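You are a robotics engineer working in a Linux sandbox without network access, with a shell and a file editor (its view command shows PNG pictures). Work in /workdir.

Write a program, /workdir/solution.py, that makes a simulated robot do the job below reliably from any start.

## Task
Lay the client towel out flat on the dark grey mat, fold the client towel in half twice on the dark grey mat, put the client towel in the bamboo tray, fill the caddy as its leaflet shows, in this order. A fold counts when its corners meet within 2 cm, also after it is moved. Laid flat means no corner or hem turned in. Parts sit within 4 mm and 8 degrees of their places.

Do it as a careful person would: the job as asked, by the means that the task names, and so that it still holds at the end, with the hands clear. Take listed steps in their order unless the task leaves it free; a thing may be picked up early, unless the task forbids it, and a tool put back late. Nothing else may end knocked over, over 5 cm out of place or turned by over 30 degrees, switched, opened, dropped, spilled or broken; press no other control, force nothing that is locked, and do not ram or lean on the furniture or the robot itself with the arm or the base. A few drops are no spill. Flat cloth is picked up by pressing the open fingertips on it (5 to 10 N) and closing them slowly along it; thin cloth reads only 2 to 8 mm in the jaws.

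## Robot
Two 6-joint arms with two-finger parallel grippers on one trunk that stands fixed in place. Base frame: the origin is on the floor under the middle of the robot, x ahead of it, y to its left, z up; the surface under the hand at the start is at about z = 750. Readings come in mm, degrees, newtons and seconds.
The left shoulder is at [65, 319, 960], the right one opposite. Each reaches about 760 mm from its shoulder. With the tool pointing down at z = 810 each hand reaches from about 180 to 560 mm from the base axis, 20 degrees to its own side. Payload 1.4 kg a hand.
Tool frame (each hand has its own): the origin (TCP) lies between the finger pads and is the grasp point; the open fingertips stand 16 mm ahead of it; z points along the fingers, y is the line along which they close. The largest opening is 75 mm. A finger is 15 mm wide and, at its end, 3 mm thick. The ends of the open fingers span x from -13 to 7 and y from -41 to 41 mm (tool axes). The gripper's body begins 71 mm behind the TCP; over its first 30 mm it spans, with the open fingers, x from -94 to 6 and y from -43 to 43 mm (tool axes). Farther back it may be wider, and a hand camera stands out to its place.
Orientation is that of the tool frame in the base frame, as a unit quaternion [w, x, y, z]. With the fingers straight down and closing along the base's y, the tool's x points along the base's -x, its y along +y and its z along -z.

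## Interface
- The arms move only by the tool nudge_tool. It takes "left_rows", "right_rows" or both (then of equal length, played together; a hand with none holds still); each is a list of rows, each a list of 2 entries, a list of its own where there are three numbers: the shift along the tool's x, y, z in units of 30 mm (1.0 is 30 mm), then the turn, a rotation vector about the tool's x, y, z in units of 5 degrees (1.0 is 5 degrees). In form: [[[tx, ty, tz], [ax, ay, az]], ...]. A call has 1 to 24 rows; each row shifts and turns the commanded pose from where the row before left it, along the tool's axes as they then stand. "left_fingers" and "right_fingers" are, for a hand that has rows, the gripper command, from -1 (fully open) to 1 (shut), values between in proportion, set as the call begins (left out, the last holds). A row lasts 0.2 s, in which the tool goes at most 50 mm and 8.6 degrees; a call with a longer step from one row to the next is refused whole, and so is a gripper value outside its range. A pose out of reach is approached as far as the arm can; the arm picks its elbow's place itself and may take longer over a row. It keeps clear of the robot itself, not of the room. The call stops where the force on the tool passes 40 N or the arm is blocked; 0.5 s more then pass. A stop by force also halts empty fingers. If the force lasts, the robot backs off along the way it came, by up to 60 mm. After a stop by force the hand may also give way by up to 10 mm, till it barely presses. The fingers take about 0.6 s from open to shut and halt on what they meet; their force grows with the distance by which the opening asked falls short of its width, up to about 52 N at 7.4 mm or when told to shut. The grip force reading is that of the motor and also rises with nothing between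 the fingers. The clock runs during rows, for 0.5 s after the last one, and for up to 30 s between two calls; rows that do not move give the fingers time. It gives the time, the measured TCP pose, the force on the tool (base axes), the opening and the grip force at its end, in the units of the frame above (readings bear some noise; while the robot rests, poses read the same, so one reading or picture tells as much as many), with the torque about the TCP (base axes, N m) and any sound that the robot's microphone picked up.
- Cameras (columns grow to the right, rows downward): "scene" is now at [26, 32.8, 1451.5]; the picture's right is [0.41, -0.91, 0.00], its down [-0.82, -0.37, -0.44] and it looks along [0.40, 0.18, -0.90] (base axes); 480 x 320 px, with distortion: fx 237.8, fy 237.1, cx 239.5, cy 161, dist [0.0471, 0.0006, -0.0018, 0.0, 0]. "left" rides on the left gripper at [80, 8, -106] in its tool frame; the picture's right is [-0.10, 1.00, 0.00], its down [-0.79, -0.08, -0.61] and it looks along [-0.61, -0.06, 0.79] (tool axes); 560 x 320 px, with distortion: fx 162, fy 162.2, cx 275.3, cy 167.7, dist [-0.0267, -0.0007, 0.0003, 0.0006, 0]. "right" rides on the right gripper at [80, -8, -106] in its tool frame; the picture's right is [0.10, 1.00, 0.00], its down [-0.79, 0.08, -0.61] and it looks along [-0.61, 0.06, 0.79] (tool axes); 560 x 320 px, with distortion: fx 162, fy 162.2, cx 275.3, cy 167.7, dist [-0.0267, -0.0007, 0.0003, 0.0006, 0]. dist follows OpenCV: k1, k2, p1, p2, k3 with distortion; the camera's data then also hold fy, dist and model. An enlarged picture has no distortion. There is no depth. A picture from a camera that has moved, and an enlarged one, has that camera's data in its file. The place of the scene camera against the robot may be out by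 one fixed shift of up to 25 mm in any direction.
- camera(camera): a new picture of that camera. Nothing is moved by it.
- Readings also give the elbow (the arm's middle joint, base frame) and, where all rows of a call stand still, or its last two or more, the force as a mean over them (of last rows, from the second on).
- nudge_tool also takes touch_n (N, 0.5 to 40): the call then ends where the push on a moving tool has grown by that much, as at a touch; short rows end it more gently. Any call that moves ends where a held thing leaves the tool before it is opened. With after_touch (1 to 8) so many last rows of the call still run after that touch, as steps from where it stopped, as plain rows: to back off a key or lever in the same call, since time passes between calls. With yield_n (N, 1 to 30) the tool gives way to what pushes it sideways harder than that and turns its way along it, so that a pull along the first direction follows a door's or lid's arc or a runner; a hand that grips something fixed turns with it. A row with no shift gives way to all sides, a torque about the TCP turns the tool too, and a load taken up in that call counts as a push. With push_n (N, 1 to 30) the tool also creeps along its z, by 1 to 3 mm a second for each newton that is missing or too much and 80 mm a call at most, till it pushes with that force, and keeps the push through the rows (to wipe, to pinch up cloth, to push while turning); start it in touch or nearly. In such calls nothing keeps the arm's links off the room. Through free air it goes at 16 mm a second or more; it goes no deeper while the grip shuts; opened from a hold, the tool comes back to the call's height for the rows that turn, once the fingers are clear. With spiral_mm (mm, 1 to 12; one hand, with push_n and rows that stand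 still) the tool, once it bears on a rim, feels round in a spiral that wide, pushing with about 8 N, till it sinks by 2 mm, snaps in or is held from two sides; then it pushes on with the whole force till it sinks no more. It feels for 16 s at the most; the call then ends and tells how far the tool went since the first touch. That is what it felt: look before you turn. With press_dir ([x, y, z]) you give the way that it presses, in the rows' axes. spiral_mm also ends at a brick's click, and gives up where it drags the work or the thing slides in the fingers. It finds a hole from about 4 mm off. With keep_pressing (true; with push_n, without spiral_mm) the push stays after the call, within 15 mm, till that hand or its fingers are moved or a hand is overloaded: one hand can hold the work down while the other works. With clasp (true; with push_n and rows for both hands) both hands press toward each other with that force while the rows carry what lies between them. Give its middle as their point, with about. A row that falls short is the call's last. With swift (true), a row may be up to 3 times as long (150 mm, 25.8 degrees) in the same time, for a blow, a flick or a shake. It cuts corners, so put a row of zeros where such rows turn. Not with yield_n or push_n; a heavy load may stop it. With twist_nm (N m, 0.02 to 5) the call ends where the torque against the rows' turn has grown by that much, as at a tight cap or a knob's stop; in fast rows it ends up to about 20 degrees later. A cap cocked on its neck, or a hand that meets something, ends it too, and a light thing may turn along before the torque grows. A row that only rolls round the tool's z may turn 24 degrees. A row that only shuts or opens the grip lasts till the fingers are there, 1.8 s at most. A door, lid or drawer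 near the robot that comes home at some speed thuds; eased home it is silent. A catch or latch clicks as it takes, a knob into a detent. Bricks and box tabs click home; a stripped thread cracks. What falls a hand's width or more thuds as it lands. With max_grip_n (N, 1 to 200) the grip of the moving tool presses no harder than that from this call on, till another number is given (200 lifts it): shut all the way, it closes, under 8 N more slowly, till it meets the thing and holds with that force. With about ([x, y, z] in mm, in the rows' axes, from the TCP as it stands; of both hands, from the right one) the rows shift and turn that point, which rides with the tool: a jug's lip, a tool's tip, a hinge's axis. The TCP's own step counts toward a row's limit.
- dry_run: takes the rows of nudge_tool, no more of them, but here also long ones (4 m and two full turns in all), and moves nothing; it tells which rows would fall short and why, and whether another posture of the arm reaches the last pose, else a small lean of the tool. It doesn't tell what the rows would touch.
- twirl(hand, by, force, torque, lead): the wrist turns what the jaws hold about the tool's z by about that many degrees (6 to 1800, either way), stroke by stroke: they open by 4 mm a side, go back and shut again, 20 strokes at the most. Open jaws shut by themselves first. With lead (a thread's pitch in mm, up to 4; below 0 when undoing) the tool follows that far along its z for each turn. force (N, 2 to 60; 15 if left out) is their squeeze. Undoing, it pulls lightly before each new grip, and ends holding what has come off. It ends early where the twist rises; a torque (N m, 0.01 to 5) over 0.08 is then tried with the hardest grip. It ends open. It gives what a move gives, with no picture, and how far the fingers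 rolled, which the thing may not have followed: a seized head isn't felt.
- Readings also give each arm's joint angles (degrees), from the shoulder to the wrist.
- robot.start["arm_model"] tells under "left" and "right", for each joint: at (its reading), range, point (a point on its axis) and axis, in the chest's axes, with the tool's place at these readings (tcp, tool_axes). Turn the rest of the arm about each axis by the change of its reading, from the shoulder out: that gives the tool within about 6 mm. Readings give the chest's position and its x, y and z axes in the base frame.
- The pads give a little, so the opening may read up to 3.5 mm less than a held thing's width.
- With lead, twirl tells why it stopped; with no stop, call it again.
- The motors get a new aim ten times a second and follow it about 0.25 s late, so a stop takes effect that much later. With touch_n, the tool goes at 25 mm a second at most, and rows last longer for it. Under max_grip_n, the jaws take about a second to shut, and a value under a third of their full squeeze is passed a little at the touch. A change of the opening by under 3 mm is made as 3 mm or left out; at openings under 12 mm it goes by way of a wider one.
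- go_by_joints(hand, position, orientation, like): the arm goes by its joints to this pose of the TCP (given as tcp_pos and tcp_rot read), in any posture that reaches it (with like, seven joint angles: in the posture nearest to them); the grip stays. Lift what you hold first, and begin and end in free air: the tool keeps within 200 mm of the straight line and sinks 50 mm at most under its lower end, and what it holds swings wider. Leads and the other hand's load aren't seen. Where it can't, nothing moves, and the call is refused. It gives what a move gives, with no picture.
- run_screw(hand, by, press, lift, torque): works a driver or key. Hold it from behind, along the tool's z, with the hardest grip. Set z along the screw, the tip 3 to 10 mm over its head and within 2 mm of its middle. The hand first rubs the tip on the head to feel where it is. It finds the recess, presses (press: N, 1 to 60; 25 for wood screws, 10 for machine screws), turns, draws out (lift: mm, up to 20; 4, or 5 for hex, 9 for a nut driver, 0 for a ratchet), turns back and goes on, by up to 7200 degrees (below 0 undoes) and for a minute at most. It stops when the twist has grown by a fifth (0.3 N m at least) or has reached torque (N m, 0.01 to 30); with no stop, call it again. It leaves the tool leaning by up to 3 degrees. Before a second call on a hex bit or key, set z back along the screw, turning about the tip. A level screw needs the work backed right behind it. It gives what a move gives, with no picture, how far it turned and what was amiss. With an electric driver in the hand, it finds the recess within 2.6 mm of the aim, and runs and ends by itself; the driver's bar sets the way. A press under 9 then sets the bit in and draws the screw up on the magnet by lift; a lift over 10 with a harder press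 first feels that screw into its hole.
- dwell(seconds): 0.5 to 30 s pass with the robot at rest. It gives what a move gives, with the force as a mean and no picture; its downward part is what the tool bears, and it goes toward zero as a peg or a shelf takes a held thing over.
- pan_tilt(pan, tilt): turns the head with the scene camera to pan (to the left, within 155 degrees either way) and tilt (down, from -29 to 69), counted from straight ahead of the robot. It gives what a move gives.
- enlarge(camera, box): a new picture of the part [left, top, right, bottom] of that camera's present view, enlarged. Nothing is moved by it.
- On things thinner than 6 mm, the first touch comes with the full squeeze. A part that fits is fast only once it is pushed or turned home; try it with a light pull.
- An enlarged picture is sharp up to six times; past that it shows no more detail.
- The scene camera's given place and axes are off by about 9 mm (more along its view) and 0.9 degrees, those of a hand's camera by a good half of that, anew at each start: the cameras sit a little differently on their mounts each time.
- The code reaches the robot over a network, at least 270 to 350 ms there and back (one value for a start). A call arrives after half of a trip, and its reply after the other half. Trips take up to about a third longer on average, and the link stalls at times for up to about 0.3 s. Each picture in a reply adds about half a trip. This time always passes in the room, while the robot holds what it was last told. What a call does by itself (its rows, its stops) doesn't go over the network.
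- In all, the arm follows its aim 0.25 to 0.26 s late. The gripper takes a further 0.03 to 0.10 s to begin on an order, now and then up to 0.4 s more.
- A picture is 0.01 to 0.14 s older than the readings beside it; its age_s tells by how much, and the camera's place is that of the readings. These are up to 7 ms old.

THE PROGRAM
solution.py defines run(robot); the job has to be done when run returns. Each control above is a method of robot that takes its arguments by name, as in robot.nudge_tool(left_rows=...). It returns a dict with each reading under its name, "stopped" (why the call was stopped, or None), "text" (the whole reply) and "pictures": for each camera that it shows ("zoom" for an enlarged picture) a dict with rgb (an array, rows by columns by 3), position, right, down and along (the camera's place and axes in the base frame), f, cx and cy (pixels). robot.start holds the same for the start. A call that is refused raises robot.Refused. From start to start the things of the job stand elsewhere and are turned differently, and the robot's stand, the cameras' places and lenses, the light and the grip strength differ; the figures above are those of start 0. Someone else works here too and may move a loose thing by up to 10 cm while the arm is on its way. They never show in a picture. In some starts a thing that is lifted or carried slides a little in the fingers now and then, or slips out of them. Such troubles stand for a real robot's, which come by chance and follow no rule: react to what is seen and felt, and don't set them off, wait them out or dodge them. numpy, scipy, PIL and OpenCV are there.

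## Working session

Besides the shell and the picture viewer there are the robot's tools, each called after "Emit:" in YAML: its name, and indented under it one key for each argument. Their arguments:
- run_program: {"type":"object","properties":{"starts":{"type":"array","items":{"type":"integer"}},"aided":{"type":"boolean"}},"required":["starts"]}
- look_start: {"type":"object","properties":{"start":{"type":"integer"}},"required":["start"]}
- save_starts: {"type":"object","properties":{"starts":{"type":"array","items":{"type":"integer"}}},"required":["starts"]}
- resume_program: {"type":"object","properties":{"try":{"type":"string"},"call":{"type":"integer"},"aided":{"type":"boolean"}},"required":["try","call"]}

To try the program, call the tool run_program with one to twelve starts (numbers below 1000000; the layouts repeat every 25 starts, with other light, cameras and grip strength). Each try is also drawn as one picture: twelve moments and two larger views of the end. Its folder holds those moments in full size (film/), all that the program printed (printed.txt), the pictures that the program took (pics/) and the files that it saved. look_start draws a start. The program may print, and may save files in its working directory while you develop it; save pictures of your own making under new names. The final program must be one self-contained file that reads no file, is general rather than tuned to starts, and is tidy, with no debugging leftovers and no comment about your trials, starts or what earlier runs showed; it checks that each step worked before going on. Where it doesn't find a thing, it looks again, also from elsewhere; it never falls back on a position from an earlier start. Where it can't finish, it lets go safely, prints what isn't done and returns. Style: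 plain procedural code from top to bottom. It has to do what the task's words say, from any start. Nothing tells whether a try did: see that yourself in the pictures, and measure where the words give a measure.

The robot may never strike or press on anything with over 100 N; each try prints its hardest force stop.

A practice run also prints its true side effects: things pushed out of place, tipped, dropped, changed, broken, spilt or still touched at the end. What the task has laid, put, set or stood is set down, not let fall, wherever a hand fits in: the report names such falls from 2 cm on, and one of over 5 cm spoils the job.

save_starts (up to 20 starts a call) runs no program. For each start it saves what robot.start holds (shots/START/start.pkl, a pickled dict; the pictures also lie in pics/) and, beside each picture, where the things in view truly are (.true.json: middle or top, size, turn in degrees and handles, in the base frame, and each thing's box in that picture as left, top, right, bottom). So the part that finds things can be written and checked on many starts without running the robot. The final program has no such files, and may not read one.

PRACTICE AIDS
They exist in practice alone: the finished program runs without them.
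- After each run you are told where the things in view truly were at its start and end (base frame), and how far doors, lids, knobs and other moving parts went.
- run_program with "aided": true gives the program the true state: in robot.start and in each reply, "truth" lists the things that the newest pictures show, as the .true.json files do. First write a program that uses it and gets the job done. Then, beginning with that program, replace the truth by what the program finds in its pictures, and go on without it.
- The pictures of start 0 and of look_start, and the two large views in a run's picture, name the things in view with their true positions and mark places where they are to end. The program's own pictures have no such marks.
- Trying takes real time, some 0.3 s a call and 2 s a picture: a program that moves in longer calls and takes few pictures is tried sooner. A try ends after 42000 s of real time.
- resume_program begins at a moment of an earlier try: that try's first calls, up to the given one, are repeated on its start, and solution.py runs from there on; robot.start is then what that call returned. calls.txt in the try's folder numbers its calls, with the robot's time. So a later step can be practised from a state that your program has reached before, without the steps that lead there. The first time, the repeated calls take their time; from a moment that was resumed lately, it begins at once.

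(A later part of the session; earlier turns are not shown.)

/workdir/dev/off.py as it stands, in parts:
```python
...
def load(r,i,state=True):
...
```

```bash
cd /workdir && cat src/p2_vision.py src/p4_grip.py
```

```text
# ---------------------------------------------------------------- pictures

def given_pose(picture):
    U, _, V = np.linalg.svd(np.c_[picture["right"], picture["down"], picture["along"]])
    return pose(picture["position"], U @ V)


def prepare(camera, picture):
    """Add the camera's pose in the world and the colours relative to the table top to a picture."""
    view = dict(picture, camera=camera)
    if camera == "scene":
        view["pose"] = S["scene_fix"] @ given_pose(picture)
    else:
        view["reading"] = given_pose(picture) @ np.linalg.inv(S["given_mount"][camera])
        view["pose"] = to_world(camera, view["reading"]) @ S["mount"][camera]
    view["image"] = cv2.GaussianBlur(picture["rgb"].astype(np.float32), (0, 0), 0.8)
    if camera not in S["white"]:
        x, y = np.meshgrid(np.arange(250, 750, 8), np.arange(-350, 350, 8))
        colours = sample(view["image"], project(view, at_height(np.c_[x.ravel(), y.ravel()], TABLE_Z)))
        colours = colours[colours.min(1) > 0.7 * colours.max(1)]
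        level = colours.sum(1) / np.percentile(colours.sum(1), 93)
        S["white"][camera] = np.median(colours[level > 0.75], 0)
        if S["white"][camera].max() > 240:  # overexposed: go by the mat
            S["white"][camera] = np.median(colours[(level > 0.35) & (level < 0.75)], 0) / [.505, .53, .568]
    view["image"] /= S["white"][camera]
    view["bare"] = view["image"].copy()
    if camera != "scene":
        view["image"][gripper_mask(view)] = np.nan
    return view


def gripper_mask(view):
    """The pixels of a hand's picture that its own gripper covers."""
    half = opening(view["camera"]) / 2
    parts = [[[x, y, z] for x, z in ((10, -69), (10, -110), (-94, -69), (-94, -170)) for y in (-46, 46)]]
    for sign in (1, -1):
        parts += [[[x, sign * (half + y), z] for z, back, thick in FINGER[k:k + 2] for x in (7.5, back) for y in (-1.5, thick + 1.5)]
                  for k in range(len(FINGER) - 1)]
    mask = np.zeros(view["rgb"].shape[:2], np.uint8)
    for part in parts:
        cv2.fillConvexPoly(mask, cv2.convexHull(project(view, part, S["mount"][view["camera"]]).astype(np.int32)), 1)
    return cv2.dilate(mask, np.ones((3, 3), np.uint8)) > 0


def project(view, points, camera_pose=None):
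    T = view["pose"] if camera_pose is None else camera_pose
    local = (np.asarray(points, float) - T[:3, 3]) @ T[:3, :3]
    flat = local[..., :2] / np.maximum(local[..., 2:], 1.0)
    if view.get("dist") is not None:
        k1, k2, p1, p2 = view["dist"][:4]
        x, y = np.clip(flat[..., 0], -3, 3), np.clip(flat[..., 1], -3, 3)
        r2 = np.minimum(x * x + y * y, 7.0)
        skew = np.stack([2 * p1 * x * y + p2 * (r2 + 2 * x * x), p1 * (r2 + 2 * y * y) + 2 * p2 * x * y], -1)
        flat = flat * (1 + k1 * r2 + k2 * r2 * r2)[..., None] + skew
    return flat * [view["f"], view.get("fy", view["f"])] + [view["cx"], view["cy"]]


def rays(view, pixels):
    """Directions through pixels, in the camera's own axes."""
    K = np.array([[view["f"], 0, view["cx"]], [0, view.get("fy", view["f"]), view["cy"]], [0, 0, 1]])
    dist = np.zeros(5) if view.get("dist") is None else np.asarray(view["dist"], float)
    flat = cv2.undistortPoints(np.asarray(pixels, float).reshape(-1, 1, 2), K, dist)
    return at_height(flat.reshape(np.shape(pixels)), 1)


def on_plane(view, pixels, z):
    eye, ways = view["pose"][:3, 3], rays(view, pixels) @ view["pose"][:3, :3].T
    return eye + ways * (z - eye[2]) / ways[..., 2:]


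def sample(image, pixels):
    """The image's values at the pixels; NaN outside of it."""
    grid = np.clip(pixels, -9999, 9999).astype(np.float32).reshape(len(pixels), -1, 2)
    values = cv2.remap(np.asarray(image, np.float32), grid, None, cv2.INTER_LINEAR, borderValue=(np.nan,) * 4)
    return values.reshape(np.shape(pixels)[:-1] + np.shape(image)[2:])


def hue_saturation_value(colours):
    flat = np.nan_to_num(np.asarray(colours, np.float32)).reshape(-1, 1, 3)
    return np.moveaxis(cv2.cvtColor(flat, cv2.COLOR_RGB2HSV).reshape(np.shape(colours)), -1, 0)


def has_colour(colours, name):
    hue, spread, saturations, values = COLOURS[name]
    h, s, v = hue_saturation_value(colours)
    return (abs(wrap(h - hue)) <= spread) & (s >= saturations[0]) & (s <= saturations[1]) & (v > values[0]) & (v < values[1])


def shows(view, colours, name):
    """Like has_colour, but allows for the caddy's top being burnt out in a bright picture."""
    burnt = (name == "caddy") & (np.nan_to_num(colours[..., 0]) * S["white"][view["camera"]][0] > 247)
    return has_colour(colours, name) | burnt


COLOURS = {  # hue, its spread, range of saturation, range of brightness
    "mat": (0, 180, (0, .3), (.22, .72)),
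    "table": (0, 180, (0, .13), (.68, 9)),
    "caddy": (335, 28, (.1, .42), (.85, 9)),
    "pink": (340, 35, (.08, .55), (.15, 9)),
    "tray": (33, 16, (.3, .9), (.25, 9)),
    "towel": (168, 22, (.22, 1), (.1, 9)),
    "board": (48, 30, (.05, .25), (.65, 9)),
    "white": (0, 180, (0, .15), (.55, 9)),
    "grey": (0, 180, (0, .2), (.18, 9)),
    "red": (355, 14, (.5, 1), (.15, 9)),
    "black": (0, 180, (0, .45), (0, .33)),
    "blue": (215, 16, (.35, 1), (.15, 9)),
    "amber": (38, 13, (.48, 1), (.2, 9)),
    "copper": (18, 14, (.25, .7), (.2, 9)),
    "purple": (283, 24, (.22, .75), (.15, 9)),
}


def biggest_patch(mask):
    count, labels, stats, _ = cv2.connectedComponentsWithStats(mask.astype(np.uint8))
    return labels == 1 + np.argmax(stats[1:, cv2.CC_STAT_AREA]) if count > 1 else labels > 0


def rectangle_rim(size, spacing, inset):
    """Points along the sides of a rectangle, with their outward normals."""
    points, normals = [], []
    for axis in (0, 1):
        for sign in (1, -1):
            for t in np.arange(inset - size[1 - axis] / 2, size[1 - axis] / 2 - inset + 1e-6, spacing):
                normals.append(sign * np.eye(3)[axis])
                points.append(normals[-1] * size[axis] / 2 + t * np.eye(3)[1 - axis])
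    return np.array(points), np.array(normals)


def rim_of(name):
    """The edges of a flat thing in its own frame, with outward normals, and the height at which they lie."""
    if name == "mat":
        return rectangle_rim(MAT_SIZE, 7, 10) + (TABLE_Z,)
    if name == "tray":
        return rectangle_rim(TRAY_SIZE, 7, 15) + (TRAY_Z,)
    if name == "board":
        return rectangle_rim(BOARD_SIZE, 7, 5) + (BOARD_Z,)
    points, normals = rectangle_rim(CADDY_SIZE, 6, 5)
    ring = at_height(direction(np.arange(0, 360, 15)).T, 0)
    holes = at_height(HOLES, 0)[:, None] + HOLE_RADIUS * ring
    return np.vstack([points, *holes]), np.vstack([normals] + [-ring] * len(HOLES)), CADDY_Z


RIMS = {name: rim_of(name) for name in ("mat", "tray", "caddy", "board")}


def search_flat(view, name, yaws, cell, band):
    """Search the table for a flat thing by its outline. Gives (x, y, yaw) and the share of the outline that fits."""
    points, normals, z = RIMS[name]
    xs, ys = np.arange(150, 680, cell), np.arange(-560, 900, cell)
    ground = at_height(np.stack(np.meshgrid(xs, ys, indexing="ij"), -1), z)
    mask = shows(view, sample(view["image"], project(view, ground)), name).astype(np.float32)
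    mask = cv2.GaussianBlur(mask, (0, 0), 0.5 * band / cell)
    half = int((length(points).max() + band) / cell) + 2
    best = (None, -1.0)
    for yaw in yaws:
        kernel = np.zeros((2 * half + 1, 2 * half + 1), np.float32)
        for sign in (1, -1):
            cells = np.round((points - sign * band * normals) @ turn([0, 0, yaw]).T / cell).astype(int) + half
            np.add.at(kernel, (cells[:, 0], cells[:, 1]), sign / len(points))
        score = cv2.filter2D(mask, -1, kernel, borderType=cv2.BORDER_REPLICATE)
        i, j = np.unravel_index(np.argmax(score), score.shape)
        if score[i, j] > best[1]:
            best = np.array([xs[i], ys[j], yaw], float), score[i, j]
    return best


def frame_of(name, place):
    """A flat thing's place is (x, y, yaw), a part's place is its pose."""
    return flat_pose(place, RIMS[name][2]) if name in RIMS else place


def find_edges(view, camera_pose, name, place, reach):
    """Look across a thing's expected edges for the real ones: points in its own frame, their pixels and normals."""
    T = frame_of(name, place)
    eye = apply(np.linalg.inv(T), camera_pose[:3, 3])
    points, normals = RIMS[name][:2] if name in RIMS else silhouette(name, eye)
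    tangents = np.cross(UP if name in RIMS else unit(eye - points), normals)
    pixels, ahead, outside = (project(view, apply(T, p), camera_pose) for p in (points, points + tangents, points + normals))
    across = unit((ahead - pixels)[:, ::-1] * [1, -1])
    across *= np.sign(np.sum(across * (outside - pixels), 1))[:, None]
    steps = np.arange(-reach - 3, reach + 3.1, 0.5)
    colours = sample(view["image"], pixels[:, None] + across[:, None] * steps[:, None])
    inner, outer = colours[:, :-12], colours[:, 12:]
    fits = np.isfinite((inner + outer)[..., 0])
    if name in RIMS:
        fits &= shows(view, inner, name)
    elif name not in ("base coat", "top coat"):
        fits &= ~has_colour(outer, PARTS[name][2])
    if name == "mat":
        fits &= has_colour(outer, "table")
        if view["camera"] != "scene":  # the side next to the board is too easily mixed up with the board's edge
            fits &= (normals @ T[:3, :3].T @ unit(at_height(S["caddy"] - place, 0)) < 0.7)[:, None]
    wall_shows = (np.sum(normals * (eye - points), 1) > 0)[:, None]
    if name in ("tray", "board"):
        fits &= ~wall_shows & ~has_colour(outer, name)
    if name == "caddy":
        fits &= ~wall_shows | has_colour(outer, "pink")
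    slope = np.nan_to_num(length(colours[:, 7:-5] - colours[:, 5:-7]))
    rows, peak = np.arange(len(points)), np.clip(np.argmax(slope * fits, 1), 2, slope.shape[1] - 3)
    before, top, after = slope[rows, peak - 2], slope[rows, peak], slope[rows, peak + 2]
    found = fits[rows, peak] & (top > (0.015 if name in ("base coat", "board") else 0.05)) & (top >= before) & (top >= after)
    along = steps[6:-6][peak] + 0.5 * (before - after) / np.minimum(before - 2 * top + after, -1e-6)
    return points[found], (pixels + across * along[:, None])[found], across[found]


def fit_edges(views, setting, covariance, reaches):
    """Find the change that lays things' edges on those in pictures taken from one place.

    setting(change) gives the camera's pose and the things' places. Returns the change, the linear equations
    that the pictures set for it (weights, values) and the number of edge points that fit, for each thing."""
    spread = np.linalg.cholesky(covariance)
    state = np.zeros(len(spread))

    def misfits(state, edges):
        camera_pose, places = setting(spread @ state)
        return [np.sum((project(view, apply(frame_of(name, places[name]), points), camera_pose) - pixels) * across, 1)
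                for view, name, (points, pixels, across) in edges]

    for reach in reaches:
        camera_pose, places = setting(spread @ state)
        edges = [(view, name, find_edges(view, camera_pose, name, places[name], reach)) for view in views for name in places]
        for tolerance in np.array([.6, .4, .25, .15]) * reach:
            errors = np.concatenate(misfits(state, edges))
            slopes = np.array([np.concatenate(misfits(state + step, edges)) - errors
                               for step in np.eye(len(state)) * 1e-3]).T * 1e3
            trust = 1 / (1 + (errors / tolerance) ** 2) / max(1.5, 0.5 * reach)
            weights, values = slopes * trust[:, None], (slopes @ state - errors) * trust
            state = np.linalg.solve(weights.T @ weights + np.eye(len(state)), weights.T @ values)
    counts = dict.fromkeys(places, 0)
    for (_, name, _), errors in zip(edges, misfits(state, edges)):
        counts[name] += int(np.sum(abs(errors) < 0.8))
    Q, R = np.linalg.qr(weights)
    return spread @ state, (R @ np.linalg.inv(spread), Q.T @ values), counts


def match_regions(view, mean, covariance):
    """Roughly find the arm's error: the table's regions must fall on pixels of their own colour."""
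    hand, spread = view["camera"], np.linalg.cholesky(covariance)
    masks = {name: shows(view, view["image"], name) for name in S["regions"]}
    known = np.any(list(masks.values()), 0)
    gaps = {name: cv2.distanceTransform((known & ~mask).astype(np.uint8), cv2.DIST_L2, 5) for name, mask in masks.items()}

    def misfit(state):
        camera_pose = offset(view["reading"], mean + spread @ state) @ S["mount"][hand]
        return np.concatenate([state] + [np.nan_to_num(sample(gaps[name], project(view, points, camera_pose)))
                                         for name, points in S["regions"].items()])

    state = np.zeros(6)
    for tolerance in np.geomspace(25, 2, 30):
        errors = misfit(state)
        slopes = np.array([np.clip(misfit(state + step) - misfit(state - step), -4, 4) for step in np.eye(6) * 0.05]).T * 10
        trust = 1 / (1 + (errors / tolerance) ** 2)
        state -= np.linalg.lstsq(slopes * trust[:, None], errors * trust, rcond=None)[0]
    return spread @ state


def fit_hand(view):
    """Fit the arm's error to the flat things in a hand's picture: the number of edge points that fit, the error, its equations."""
    hand, reading = view["camera"], view["reading"]
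    mean, covariance = expected_error(hand, reading)
    places, fits = {name: S[name] for name in RIMS if name in S["regions"]}, []
    starts = [(mean, (7, 5, 4, 3))]
    if np.trace(covariance[:3, :3]) > 200:
        rough = mean + match_regions(view, mean, covariance)
        starts += [(rough, (7, 5, 4, 3)), (rough, (14, 11, 8, 6, 4, 3))]
    for start, reaches in starts:
        change, (weights, values), counts = fit_edges(
            [view], lambda change: (offset(reading, start + change) @ S["mount"][hand], places), 4 * covariance, reaches)
        surprise = (start + change - mean) @ np.linalg.solve(covariance, start + change - mean)
        fits.append((sum(counts.values()) * (surprise < 40), start + change, (weights, values + weights @ start)))
    note("locate", hand, mean, best_of(fits)[1] - mean, [int(fit[0]) for fit in fits], int(surprise))  # dev
    return best_of(fits)


def locate_hand(view):
    """Fix the pose of a hand's picture, and learn the arm's error from it. Gives the number of edge points that fit."""
    count, error, equations = fit_hand(view)
    if count >= 30:
        learn_error(view["camera"], view["reading"], *equations)
        view["pose"] = offset(view["reading"], error) @ S["mount"][view["camera"]]
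    return count


def best_of(matches):
    return max(matches, key=lambda match: match[0], default=(0.0, None))


def fit_scene_camera(views):
    """Correct the scene camera's pose by the known shapes of the mat, the caddy and the tray."""
    def setting(change):
        return offset(views[0]["pose"], change), {"mat": S["mat"], "caddy": S["caddy"] + change[6:9], "tray": S["tray"] + change[9:]}

    doubts = np.diag([20, 20, 20, 1, 1, 1.5, 10, 10, 3, 10, 10, 3])
    change, _, counts = fit_edges(views, setting, doubts ** 2, (12, 9, 6, 4, 3, 3))
    note("scene", change, counts)  # dev
    if counts["mat"] < 50 or counts["caddy"] < 100 or counts["tray"] < 25:
        return False
    camera_pose, places = setting(change)
    S.update(places, scene_fix=camera_pose @ np.linalg.inv(given_pose(views[0])))
    for view in views:
        view["pose"] = camera_pose
    return True


def map_regions(view):
    """Keep points of the mat, the bare table, the tray and the caddy, as the scene camera sees them."""
    S["regions"] = {}
    for name, around, size, z, spacing in (("mat", "mat", MAT_SIZE, TABLE_Z, 16), ("tray", "tray", TRAY_SIZE, TRAY_Z, 12),
                                           ("table", "mat", np.add(MAT_SIZE, 56), TABLE_Z, 8),
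                                           ("caddy", "caddy", CADDY_SIZE, CADDY_Z, 6)):
        x, y = np.meshgrid(*(np.linspace(3 - side / 2, side / 2 - 3, int(side / spacing)) for side in size))
        points = apply(flat_pose(S[around], z), at_height(np.c_[x.ravel(), y.ravel()], 0))
        S["regions"][name] = points[shows(view, sample(view["image"], project(view, points)), name)]


def fit_camera_mount(view, width):
    """Find how a hand's camera sits off its given place from the two fingertips in its picture."""
    hand = view["camera"]
    mount = S["given_mount"][hand]
    tips = np.array([[5.0, sign * (width / 2 + 1.6), 15.0] for sign in (-1, 1)])
    expected = project(view, tips, mount)
    sideways = unit(expected[1] - expected[0])
    grey = cv2.GaussianBlur(view["bare"].max(2), (0, 0), 1.0)
    found = []
    for tip, pixel in zip(tips, expected):
        seeds = project(view, [tip + [-3, y + 5 * np.sign(tip[1]), -35] for y in range(-15, 16, 3)], mount)
        seeds = np.clip(seeds, 8, np.array(grey.shape[::-1]) - 9).astype(int)
        shade, u, v = min((grey[v - 8:v + 9, u - 8:u + 9].mean(), u, v) for u, v in seeds)
        dark = (grey < 0.5 * shade + 0.24).astype(np.uint8)
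        _, labels = cv2.connectedComponents(cv2.morphologyEx(dark, cv2.MORPH_OPEN, np.ones((3, 3), np.uint8)))
        finger = np.argwhere((labels == labels[v, u]) & (labels > 0))[:, ::-1]
        finger = finger[length(finger - pixel) < 0.2 * view["f"]]
        if len(finger) < 50:
            return None
        depth = finger @ [-sideways[1], sideways[0]]
        found.append(finger[depth < depth.min() + 0.014 * view["f"]].mean(0))

    def misfit(change):
        return np.r_[(project(view, tips, offset(mount, change)) - found).ravel(), change / [8, 8, 8, .4, .4, .4]]

    fit = least_squares(misfit, np.zeros(6))
    note("mount", hand, width, fit.x, round(fit.cost, 1))  # dev
    return fit.x if fit.cost < 4 else None


# ---------------------------------------------------------------- room for the gripper

def gripper_points(width):
    """Points all over the fingers, the gripper's body, its camera and the wrist, in the tool's frame."""
    levels, backs, thicknesses = np.array(FINGER, float)[::-1].T
    points = [[x, sign * (width / 2 + y), z] for z in range(16, -72, -8) for sign in (1, -1)
              for x in np.linspace(7, np.interp(z, levels, backs), 3 + (16 - z) // 12) for y in (0, np.interp(z, levels, thicknesses))]
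    points += [[x, y, z] for x in range(-94, 7, 20) for y in range(-45, 46, 18) for z in (-71, -100, -130)]
    points += [[x, y, z] for x, z in ((50, -120), (77, -108), (90, -101), (103, -116)) for y in (-19, 0, 19)]
    points += [[*(80 * direction(angle) - [44, 0]), z] for angle in range(0, 360, 20) for z in (-155, -225)]
    return np.array(points)


def obstacles(but=()):
    """All that a hand must not touch, apart from the table: boxes (pose, half sizes), cylinders (pose, radius and half height)."""
    solids = [("stand", pose([S["stand"], 0, 800]), [168, 420, 93]),
              ("board", flat_pose(S["board"], BOARD_Z - 8), [BOARD_SIZE[0] / 2, BOARD_SIZE[1] / 2, 8]),
              ("caddy", flat_pose(S["caddy"], CADDY_Z - 16), [CADDY_SIZE[0] / 2, CADDY_SIZE[1] / 2, 16])]
    for side in np.array([[1, 0], [-1, 0], [0, 1], [0, -1]]):
        middle = at_height(side * TRAY_SIZE / 2 - 3 * side, 0)
        solids.append(("tray", flat_pose(S["tray"], TABLE_Z + 10) @ pose(middle), [*np.where(side, 3, np.divide(TRAY_SIZE, 2)), 10]))
    for name, T in S["parts"].items():
        heights, radii = PROFILES[PARTS[name][0]]
        for low, high, radius in ((0, heights[4], radii[:4].max()), (heights[4], heights[-1], radii[4:].max())):
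            solids.append((name, T @ pose(UP * (low + high) / 2), [radius, (high - low) / 2]))
    if S["heap"] is not None:
        middle, size, angle = cv2.minAreaRect(S["heap"].astype(np.float32))
        solids.append(("towel", flat_pose([*middle, angle], TABLE_Z), [size[0] / 2 - 10, size[1] / 2 - 10, 60]))
    return [(T, half) for name, T, half in solids if name not in but]


def clearance(points, solids):
    """The least distance of the points from the solids, negative inside."""
    least = np.inf
    for T, half in solids:
        local = (points - T[:3, 3]) @ T[:3, :3]
        gap = abs(local if len(half) == 3 else np.stack([length(local[..., :2]), local[..., 2]], -1)) - half
        least = np.minimum(least, (length(np.maximum(gap, 0)) + np.minimum(gap.max(-1), 0)).min(-1))
    return least
```

```bash
cd /workdir && cat src/p7_parts.py; cat dev/lg.sh dev/grid.py dev/m.sh dev/sv.py dev/seg.sh; sed -n 1,62p dev/off.py
```

```text
# ---------------------------------------------------------------- handling the caddy's parts

GRIP_HEIGHTS = {"bottle": (58, 29), "tube": (64, 46), "brush": (62, 26)}  # near the top, and near the middle
UPRIGHT_SLANTS = [20, 25, 15, 30, 10, 35, 40, 0, 45, 50]
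RAISING_SLANTS = [-45, 55, -50, 50, -40, 60]
LYING_SLANTS = [90, -90, 100, -100, 80, -80, 110, -110, 70, -70, 120, -120, 60, -60, 130, -130]
PAD = 7.0  # how far ahead of the TCP a part's axis is held


def grip_width(name, height):
    """The opening with which the fingers come down round a part."""
    heights, radii = PROFILES[PARTS[name][0]]
    return 2 * np.interp(np.arange(height - 12, height + 20), heights, radii).max() + 16


def grip_pose(T, height, slant, spin):
    """The tool on a part at the pose T: slant is the angle from the part's axis, spin the side from which it comes."""
    return T @ leaning_pose(UP * height, spin, slant * direction(spin), PAD)


def best_grip(name, T, height, slant):
    """The cost and the spin of the best grip of one kind on a part at the pose T; the cost is infinite if there is none."""
    points, solids = gripper_points(grip_width(name, height)), obstacles([name])
    middle = apply(T, UP * height)
    error = expected_error("left", leaning_pose(middle, outward("left", middle), 30 * direction(outward("left", middle))))[0]
    options = [(np.inf, 0)]
    for spin in range(0, 360, 10):
        G = grip_pose(T, height, slant, spin)
        hand = apply(G, points)
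        if hand[:, 2].min() < TABLE_Z or hand[points[:, 2] < -60, 2].min() < BOARD_Z + 6:
            continue
        room = min(solve_arm("left", offset(shifted(G, lift * UP), -error))[1] for lift in (-5, 45))
        if room > 5 and length(hand[:, :2] - [60, 300]).min() > 90:
            gap = clearance(hand, solids)
            if gap > 1.5:
                twist = abs(wrap(yaw_and_lean("left", G)[0] - outward("left", middle)))
                options.append((80 / min(room, 40) + 60 / min(gap, 15) + twist / 60 + 30 * abs(G[2, 1]), spin))
    return min(options)


def plan_transfer(name, goals, height, slants):
    """A grip that serves both where a part is and at the first possible goal, with the tool's pose at either end."""
    picks = {slant: best_grip(name, S["parts"][name], height, slant) for slant in slants}
    picks = {slant: pick for slant, pick in picks.items() if pick[0] < np.inf}
    for goal in goals if picks else []:
        places = {slant: best_grip(name, goal, height, slant) for slant in picks}
        slant = min(picks, key=lambda slant: picks[slant][0] + places[slant][0] + 0.3 * slants.index(slant))
        if places[slant][0] < np.inf:
            return {"height": height, "slant": slant, "goal": goal, "take": grip_pose(S["parts"][name], height, slant, picks[slant][1]),
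                    "put": grip_pose(goal, height, slant, places[slant][1])}
    return None


def free_spots(name, least_y):
    """Level places left of a line where there is room for a part, the roomiest and handiest first."""
    spots = grid((215, least_y), (500, S["mat"][1] + 520), 15)
    gaps = clearance(at_height(spots, TABLE_Z + 15)[:, None], obstacles([name, "board"]))
    from_edge = beyond_edge("board", BOARD_SIZE, spots)
    costs = abs(length(spots - [60, 300]) - 350) / 6 + abs(spots[:, 1] - S["mat"][1] - 60) / 20 - np.minimum(gaps, 110)
    chosen = []
    for k in np.argsort(costs):
        if len(chosen) < 6 and gaps[k] > 30 and abs(from_edge[k]) > 25 and all(length(spots[k] - spot) > 40 for spot in chosen):
            chosen.append(spots[k])
    return chosen


def lying_goals(name, spots):
    """Poses in which a part can be laid down so that it can then be stood up."""
    for spot in spots:
        for yaw in outward("left", spot) + np.array([-105, 105, -90, 90, -135, 135, 180, -60, 60]):
            T = resting_pose(name, spot, 90, yaw)
            if clearance(part_points(name, T), obstacles([name])) > 10 and any(
                    best_grip(name, T, GRIP_HEIGHTS[PARTS[name][0]][1], slant)[0] < 30 for slant in RAISING_SLANTS):
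                yield T


def plan_step(name, goals):
    """The next transfer that brings a part nearer to standing at one of the goals: stand it up, or turn it so that it can be."""
    top, middle = GRIP_HEIGHTS[PARTS[name][0]]
    spots = free_spots(name, S["mat"][1] - 100)
    standing = [resting_pose(name, spot) for spot in spots]
    if S["parts"][name][2, 2] > 0.95:
        return plan_transfer(name, goals, top, UPRIGHT_SLANTS) or plan_transfer(name, standing, top, UPRIGHT_SLANTS)
    return (plan_transfer(name, [goal for goal in goals if goal[2, 3] < HOLE_Z] + standing, middle, RAISING_SLANTS)
            or plan_transfer(name, lying_goals(name, spots), middle, LYING_SLANTS))


def measure_held(name, view):
    """Find where a part really sits in the fingers, from a picture of the left hand's camera."""
    if opening("left") < 8:
        raise Failed("the %s has slipped out of the fingers" % name)
    view = zoom(view, [part_points(name, shifted(hand_pose("left") @ S["held"], -slide * UP), 10) for slide in (0, 20)])
    view["image"], tool, held = view["bare"], to_world("left", view["reading"]), S["held"]
    scale = pixels_per_mm(view, apply(tool @ held, UP * 20))

    def setting(change):
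        pads = pose(UP * PAD)
        return view["pose"], {name: tool @ offset(pads, change) @ np.linalg.inv(pads) @ held}

    def oddness(change):
        return length(change[..., :3]) / 150 + np.minimum(abs(change[..., 4]) / 50, 0.1)

    def refined(change):
        reaches = [max(3, round(mm * scale)) for mm in (3, 2, 1.2, 0.8)]
        change = change + fit_edges([view], lambda more: setting(change + more), np.diag([1.5, 1.5, 1.5, 1, 1, 1]) ** 2, reaches)[0]
        T = setting(change)[1][name]
        return match_part(view, sharp, name, T, np.zeros((1, 3)))[0] - oddness(change), T

    rough, sharp = (part_cues(view, name, slack * scale, shaded=True) for slack in (1.2, 0.6))
    tries, shifts = [], np.insert(grid((-6, -4), (7, 5), 2), 1, 0, 1)
    for slide in range(0, 25, 8):
        for swing in range(-36, 37, 3):
            change = np.r_[-slide * tool[2, :3] * [1, 0, 1], 0, swing, 0]
            changes = change + np.c_[shifts, 0 * shifts]
            scores = match_part(view, rough, name, setting(change)[1][name], shifts @ tool[:3, :3].T) - oddness(changes)
            tries.append((scores.max(), changes[np.argmax(scores)]))
    tries.sort(key=lambda match: -match[0])
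    score, T = best_of([refined(change) for _, change in [(0, np.zeros(6))] + tries[:4]])
    note("   held", difference(held, np.linalg.inv(tool) @ T), "w", opening("left")); tp("   held", name, T, score); save_part("held", view, name, T)  # dev
    if score > 0.35:
        S["held"] = np.linalg.inv(tool) @ T


def sight_caddy(view, least):
    """Correct the caddy's place by a picture of the left hand. Gives what takes the world's places to the hand's."""
    view = zoom(view, box_around("caddy", 8))
    covariance = np.diag([0, 0, 0, 0, 0, 0, 3.0, 3, 2]) ** 2
    covariance[:6, :6] = expected_error("left", view["reading"])[1]
    tool = to_world("left", view["reading"])

    def setting(change):
        return offset(tool, change) @ S["mount"]["left"], {"caddy": S["caddy"] + change[6:]}

    change, _, counts = fit_edges([view], setting, covariance, (14, 9, 6, 4, 3))
    note("   caddy", change, counts)  # dev
    if counts["caddy"] < least:
        raise Failed("the caddy is not where it was")
    S["caddy"] = S["caddy"] + change[6:]
    save("caddy", dict(view, pose=setting(change)[0]), apply(frame_of("caddy", S["caddy"]), RIMS["caddy"][0][::3]))  # dev
    return tool @ np.linalg.inv(offset(tool, change))


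def aligned(G, goal):
    """The tool pose nearest to G that puts the held part on its goal."""
    axis = (G @ S["held"])[:3, 2]
    R = turn(unit(np.cross(axis, goal[:3, 2])) * np.degrees(np.arccos(min(1, axis @ goal[:3, 2])))) @ G[:3, :3]
    return pose(goal[:3, 3] - R @ S["held"][:3, 3], R)


def take_part(name, plan):
    """Close the fingers on a part and lift it. Its pose in the tool's frame is kept as "held"."""
    G, height = plan["take"], plan["height"]
    move({"left": [raised("left", G, 865), shifted(G, 40 * UP)]}, width=grip_width(name, height))
    come_down("left", shifted(G, 28 * UP), UP * PAD, 2.5)
    if move({"left": G}, step=5, soft=True, touch_n=12) and length(difference(G, hand_pose("left"))[:3]) > 6:
        raise Failed("the fingers met something on their way to the " + name)
    shift(["left"], 0, hold=6, width=0, max_grip_n=20 if name == "hand cream" else 40)
    note("grip", name, yaw_and_lean("left", G), difference(G, hand_pose("left")), "w", opening("left"))  # dev
    if not -8 < opening("left") - (grip_width(name, height) - 16) < 4:
        raise Failed("the fingers did not get hold of the " + name)
    S["held"] = np.linalg.inv(hand_pose("left")) @ S["parts"].pop(name)
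    S["held"][1, 3] -= apply(S["held"], UP * height)[1]
    shift(["left"], 45 * UP, step=10)


def lower_into_hole(P, feel):
    """Lower the held part, if asked feeling round for the hole when it meets the rim. Returns whether the tool got down to P."""
    for height in (13, 8, -1.5):
        shift(["left"], min(0, P[2, 3] + height - S["goal"]["left"][2, 3]) * UP, step=2.5)
        miss = (hand_pose("left") @ S["held"] - P @ S["held"])[:3, 3]
        note("   lowered", height, miss, S["reply"]["left_ft_force"], true_miss())  # dev
        if miss[2] > max(height, 2) + 3.5 and feel:
            shift(["left"], 0, hold=3, push_n=6, spiral_mm=6, press_dir=(-hand_pose("left")[2, :3]).tolist())
            return lower_into_hole(P, False)
        if miss[2] > max(height, 2) + 3.5 or length(miss[:2]) > 15:
            return False
    return True


def release_part(name, T):
    shift(["left"], 0, hold=2, width=opening("left") + 16)
    S["parts"][name], S["held"] = T, None
    shift(["left"], 45 * UP, step=10)


def set_down(name, goal, G):
    travel("left", drawn_back(G, 915), z=CARRY_Z)
    view = look("left")
    locate_hand(view)
    measure_held(name, view)
    P = aligned(G, goal)
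    move({"left": [raised("left", P, 915), shifted(P, 25 * UP)]})
    come_down("left", shifted(P, 7 * UP), S["held"][:3, 3], 4)
    move({"left": shifted(P, -3 * UP)}, step=2.5)
    release_part(name, goal)


def set_in_hole(name, G):
    move({"left": raised("left", S["goal"]["left"], CARRY_Z)})
    for nudge, feel in ((0, False), (0, False), (-2.5, False), (2.5, False), (0, True)):
        travel("left", drawn_back(G, 920), z=920)
        view = look("left")
        locate_hand(view)
        measure_held(name, view)
        P = aligned(G, sight_caddy(view, 30) @ hole_pose(name))
        move({"left": [raised("left", P, 920), shifted(P, 45 * UP)]}, step=20)
        come_down("left", shifted(P, 30 * UP), S["held"][:3, 3], 3)
        view = look("left")
        measure_held(name, view)
        P = shifted(aligned(G, sight_caddy(view, 10) @ hole_pose(name)), nudge * unit(at_height(P[:3, 0], 0)))
        come_down("left", shifted(P, 21.5 * UP), S["held"][:3, 3], 1)
        if lower_into_hole(P, feel):
            release_part(name, hole_pose(name))
            if not sits_in_hole(zoom(look("left"), part_points(name, hole_pose(name), 15)), name):
                raise Failed("the %s does not stand in its hole" % name)
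            return
    raise Failed("the %s did not go into its hole" % name)


def advance_part(name, goals):
    """Look at a part from near by and make one transfer with it. Returns whether it has reached one of the goals."""
    DEV["part"] = name  # dev
    plan, middle = plan_step(name, goals), middle_of(name)
    out = outward("left", middle)
    travel("left", drawn_back(plan["take"] if plan else leaning_pose(middle, out, 25 * direction(out)), 895), width=75)
    T = sight_part(name, S["parts"][name])
    if T is None:
        raise Failed("the %s is not where it was" % name)
    S["parts"][name], earlier = T, plan
    plan = plan_step(name, goals)
    if plan is None:
        raise Failed("there is no room to grip the " + name)
    note("plan", name, plan["height"], plan["slant"], yaw_and_lean("left", plan["take"]), plan["goal"][:3, 3], plan["goal"][:3, 2], yaw_and_lean("left", plan["put"]))  # dev
    if earlier is None or length(difference(earlier["take"], plan["take"])) > 25:
        travel("left", drawn_back(plan["take"], 895))
        locate_hand(look("left"))
    take_part(name, plan)
    try:
        if plan["goal"][2, 3] == HOLE_Z:
            set_in_hole(name, plan["put"])
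        else:
            set_down(name, plan["goal"], plan["put"])
    except Failed:
        if S["held"] is not None and opening("left") > 8:
            goal = resting_pose(name, free_spots(name, S["mat"][1] - 100)[0], 0 if plan["goal"][2, 2] > 0.5 else 90, heading(plan["goal"][:3, 2]))
            set_down(name, goal, grip_pose(goal, plan["height"], plan["slant"], best_grip(name, goal, plan["height"], plan["slant"])[1]))
        raise
    return any(plan["goal"] is goal for goal in goals)


def back_off(trouble):
    """After a mishap: open the hands where they are and raise them."""
    print("Looking again, because", trouble)
    note("TROUBLE", trouble)  # dev
    S["held"] = None
    for hand in SIDE:
        if S["goal"][hand][2, 3] < TRAVEL_Z or opening(hand) < 35:
            shift([hand], 0, hold=2, width=min(75, opening(hand) + 16))
            move({hand: raised(hand, S["goal"][hand], TRAVEL_Z)}, step=15)


def fill_caddy():
    mishaps = dict.fromkeys(PARTS, 0)
    for _ in range(14):
        find_parts()
        if len(S["placed"]) == len(PARTS):
            return
        for name in sorted(set(S["parts"]) - S["placed"], key=lambda name: (mishaps[name] // 2, list(PARTS).index(name))):
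            try:
                if not any(advance_part(name, [hole_pose(name)]) for _ in range(5)):
                    raise Failed("the %s could not be brought to the caddy" % name)
                result(name)  # dev
            except Failed as trouble:
                mishaps[name] += 1
                back_off(trouble)
                break
    raise Failed("not in the caddy: " + ", ".join(name for name in PARTS if name not in S["placed"]))


def clear_mat():
    """Stand the parts that are on the mat, where the towel would sweep over them, out of its way."""
    for _ in range(5):
        find_parts()
        S["heap"] = towel_outline(look("scene"), TABLE_Z + 20)
        names = [name for name in S["parts"] if middle_of(name)[1] < S["mat"][1] + (235 if S["parts"][name][2, 2] > 0.95 else 265)]
        if not names:
            break
        try:
            for name in names:
                for _ in range(4):
                    if advance_part(name, [resting_pose(name, spot) for spot in free_spots(name, S["mat"][1] + 310)]):
                        break
        except Failed as trouble:
            back_off(trouble)
    S["heap"] = None
#!/bin/bash
# usage: lg.sh RUN [grep-pattern to keep]
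cd /workdir; for d in $(ls -d runs/$(printf %03d $1)_* | sort -V); do echo == $d; grep -v "locate \|mount \|survey \| scene \|s area\|^    \|^$" $d/log.txt | grep -- "${2:-.}" | cut -c1-${3:-220}; done
import sys,glob,cv2,numpy as np,os
run=int(sys.argv[1]); sc=float(sys.argv[2]); tags=sys.argv[3].split(','); skip=int(sys.argv[4]) if len(sys.argv)>4 else 0
if os.path.exists('my/a.png'): os.remove('my/a.png')
R=[]
for d in sorted(glob.glob('runs/%03d_*'%run),key=lambda d:int(d.split('start')[1])):
    if len(sys.argv)>5 and d.split('start')[1] not in sys.argv[5].split(','): continue
    F=sorted((f for f in glob.glob(d+'/s_*.png') if os.path.basename(f).split('_',2)[2][:-4] in tags),key=lambda f:int(os.path.basename(f).split('_')[1]))[skip:]; row=[]
    for f in F:
        m=cv2.resize(cv2.imread(f),(int(480*sc),int(320*sc)),interpolation=cv2.INTER_AREA); cv2.putText(m,d.split('start')[1]+' '+os.path.basename(f)[2:-4],(2,11),0,.4,(0,0,255)); row.append(m)
    if row: R.append(row)
n=max(map(len,R)); Z=R[0][0]*0; R=[np.hstack(r+[Z]*(n-len(r))) for r in R]
k=max(1,1900//R[0].shape[1]); k=min(k,len(R)); R+=[R[0]*0]*(-len(R)%k)
cv2.imwrite('my/a.png',np.vstack([np.hstack(R[i:i+k]) for i in range(0,len(R),k)]))
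#!/bin/bash
# usage: m.sh cols scale files...
cd /workdir; c=$1; s=$2; shift; shift; python3 dev/mont.py my/a.png $c "$@" && python3 -c "
import cv2; m=cv2.imread('my/a.png'); cv2.imwrite('my/a.png',cv2.resize(m,None,fx=$s,fy=$s,interpolation=cv2.INTER_AREA))"
exec(open('/workdir/dev/off.py').read())
IM=[]
for a in sys.argv[2:]:
    if '_' in a: r=a; continue
    m=bgr(pickle.load(open(rdir(r)+'/v/%s.pkl'%a,'rb'))['view']); cv2.putText(m,r+' '+a,(3,12),0,.45,(0,0,255)); IM.append(m)
sheet(IM,int(sys.argv[1]))
#!/bin/bash
# usage: seg.sh 22_13 from to [exclude]
cd /workdir; d=runs/$(printf %03d ${1%_*})_start${1#*_}; echo == $d; awk -F'|' "(\$1>=$2 && \$1<=$3)" $d/log.txt | grep -v "locate\|swinging\|hole scene\|rough\|${4:-xxxx}" | sed 's/  */ /g; s/\[ /[/g' | cut -c1-170
import pickle,glob,sys,os,time
for f in sorted(glob.glob('/workdir/src/p*.py')): exec(compile(open(f).read(),f,'exec'))
np.set_printoptions(precision=1, suppress=True, linewidth=200)
VERB=[True]
def note(*a):
    if VERB[0]: print(*a)
def init_off(start):
    S.clear(); S.update(reply=start,sightings={h:[] for h in SIDE},error_fit={},white={},scene_fix=np.eye(4))
    S['given_mount']={h:np.linalg.inv(read_pose(h))@given_pose(start['pictures'][h]) for h in SIDE}; S['mount']=dict(S['given_mount'])
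def show(view,names=('mat','caddy','tray'),pts=None,txt=''):
    m=np.ascontiguousarray(view['rgb'][...,::-1])
    for n in names:
        P,N,z=RIMS[n]
        for u in project(view,apply(flat_pose(S[n],z),P)):
            if abs(u).max()<2000 and 0<=u[0]<m.shape[1]-1 and 0<=u[1]<m.shape[0]-1: m[int(u[1]+.5),int(u[0]+.5)]=(0,0,255)
        for u in find_edges(view,view['pose'],n,S[n],8)[1]: m[int(u[1]+.5),int(u[0]+.5)]=(0,255,0)
    if pts is not None:
        for u in pts: cv2.circle(m,(int(u[0]),int(u[1])),3,(255,0,255))
    cv2.putText(m,txt,(3,12),0,.45,(0,0,255))
    return m
def sheet(ims,cols=3,out='/workdir/my/a.png'):
    h=max(i.shape[0] for i in ims); w=max(i.shape[1] for i in ims)
    M=np.zeros(((len(ims)+cols-1)//cols*h,cols*w,3),np.uint8)
    for k,i in enumerate(ims):
        r,c=divmod(k,cols); M[r*h:r*h+i.shape[0],c*w:c*w+i.shape[1]]=i if i.ndim==3 else i[...,None]
    cv2.imwrite(out,M)
def classes(view):
    m=np.zeros(view['rgb'].shape,np.uint8)
    for n,c in dict(mat=(120,60,60),table=(200,200,200),caddy=(255,0,255),tray=(0,160,255),towel=(160,200,0)).items(): m[has_colour(view['image'],n)]=c
    return m
if os.path.exists('/workdir/my/a.png'): os.remove('/workdir/my/a.png')
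DEV=dict(truth={},calls=0)
np.set_printoptions(legacy='1.25')
def record(*a): pass
def keep(*a): pass
def save(*a): pass
def tw(*a): pass
def rdir(r):
    a,b=r.split('_'); return '/workdir/runs/%03d_start%s'%(int(a),b)
def load(r,i,state=True):
    d=pickle.load(open(rdir(r)+'/v/%d.pkl'%int(i),'rb'))
    if state:
        S.clear(); S.update(d['S'],error_fit={})
        for h in SIDE:
            if S['sightings'][h]:
                seen=S['sightings'][h]
                K=np.block([[wa@error_covariance(a,b)@wb.T for b,wb,_ in seen] for a,wa,_ in seen])
                S['error_fit'][h]=np.linalg.inv(K+np.eye(len(K))),np.concatenate([v for _,_,v in seen])
    S['reply']=d['S']['reply']; DEV['truth']=d['truth']
    return prepare(d['view']['camera'],d['view'])
def ids(r): return sorted(int(os.path.basename(f)[:-4]) for f in glob.glob(rdir(r)+'/v/*.pkl'))
def bgr(v): return np.ascontiguousarray(v['rgb'][...,::-1])
def true_frame(): return flat_pose(S['mat'], 0) @ np.linalg.inv(flat_pose(DEV['truth']['dark grey mat']['top'][:2] + [0], 0))
def true_corners(): return apply(true_frame(), DEV['truth']['client towel']['own_corners'])
TN={'base coat':'base coat bottle','cherry polish':'cherry polish bottle','top coat':'top coat bottle','nail prep':'nail prep bottle','brush':'nail dusting brush','hand cream':'hand cream tube','oil':'small oil bottle'}
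def true_mid(n): return apply(true_frame(),DEV['truth'][TN.get(n,n)]['centre'])
def draw(m,v,n,T,c=(0,255,0),k=1):
    for u in project(v,apply(T,silhouette(n,apply(np.linalg.inv(T),v['pose'][:3,3]))[0][::2]))*k+(k-1)/2:
        if 0<=u[0]<m.shape[1]-1 and 0<=u[1]<m.shape[0]-1: m[int(u[1]+.5),int(u[0]+.5)]=c
def tp(*a): pass
def save_part(*a): pass
def true_miss(): return ''
```

View /workdir/start0/pics/000_scene.png

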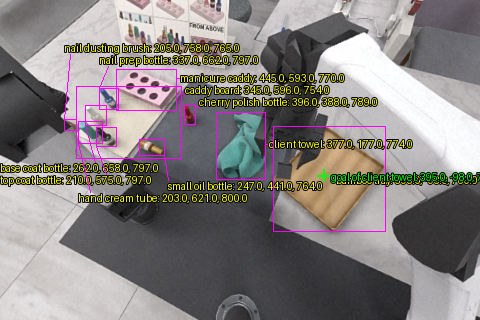

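```bash
cd /workdir && ls runs | tail -40 | tr '\n' ' '; python3 dev/grid.py 24 0.5 state,tail; python3 - <<'E'
import pickle,glob
d=pickle.load(open(sorted(glob.glob('/workdir/runs/038_start14/v/*.pkl'))[-1],'rb'))
print(d['truth']['client towel'])
E
```

```text
020_start8 021_start8 022_start13 022_start2 022_start8 022_start9 023_start11 023_start7 023_start9 024_start11 024_start12 024_start16 024_start20 024_start7 024_start9 025_start9 026_start11 027_start20 028_start1 028_start10 028_start14 028_start15 028_start18 028_start21 028_start23 028_start24 028_start3 028_start4 028_start5 028_start6 029_start14 030_start14 031_start14 032_start14 033_start14 034_start14 035_start14 036_start14 037_start14 038_start14 {'name': 'client towel', 'centre': [404.0, -51.0, 766.0], 'corners': [[469.0, -156.0, 758.0], [525.0, -39.0, 760.0], [361.0, 54.0, 757.0], [285.0, -60.0, 772.0]], 'top_z': 790.0, 'own_corners': [[459.0, -157.0, 769.0], [449.0, -156.0, 762.0], [469.0, -156.0, 758.0], [433.0, -152.0, 773.0]], 'lies_open': 0.27}
```

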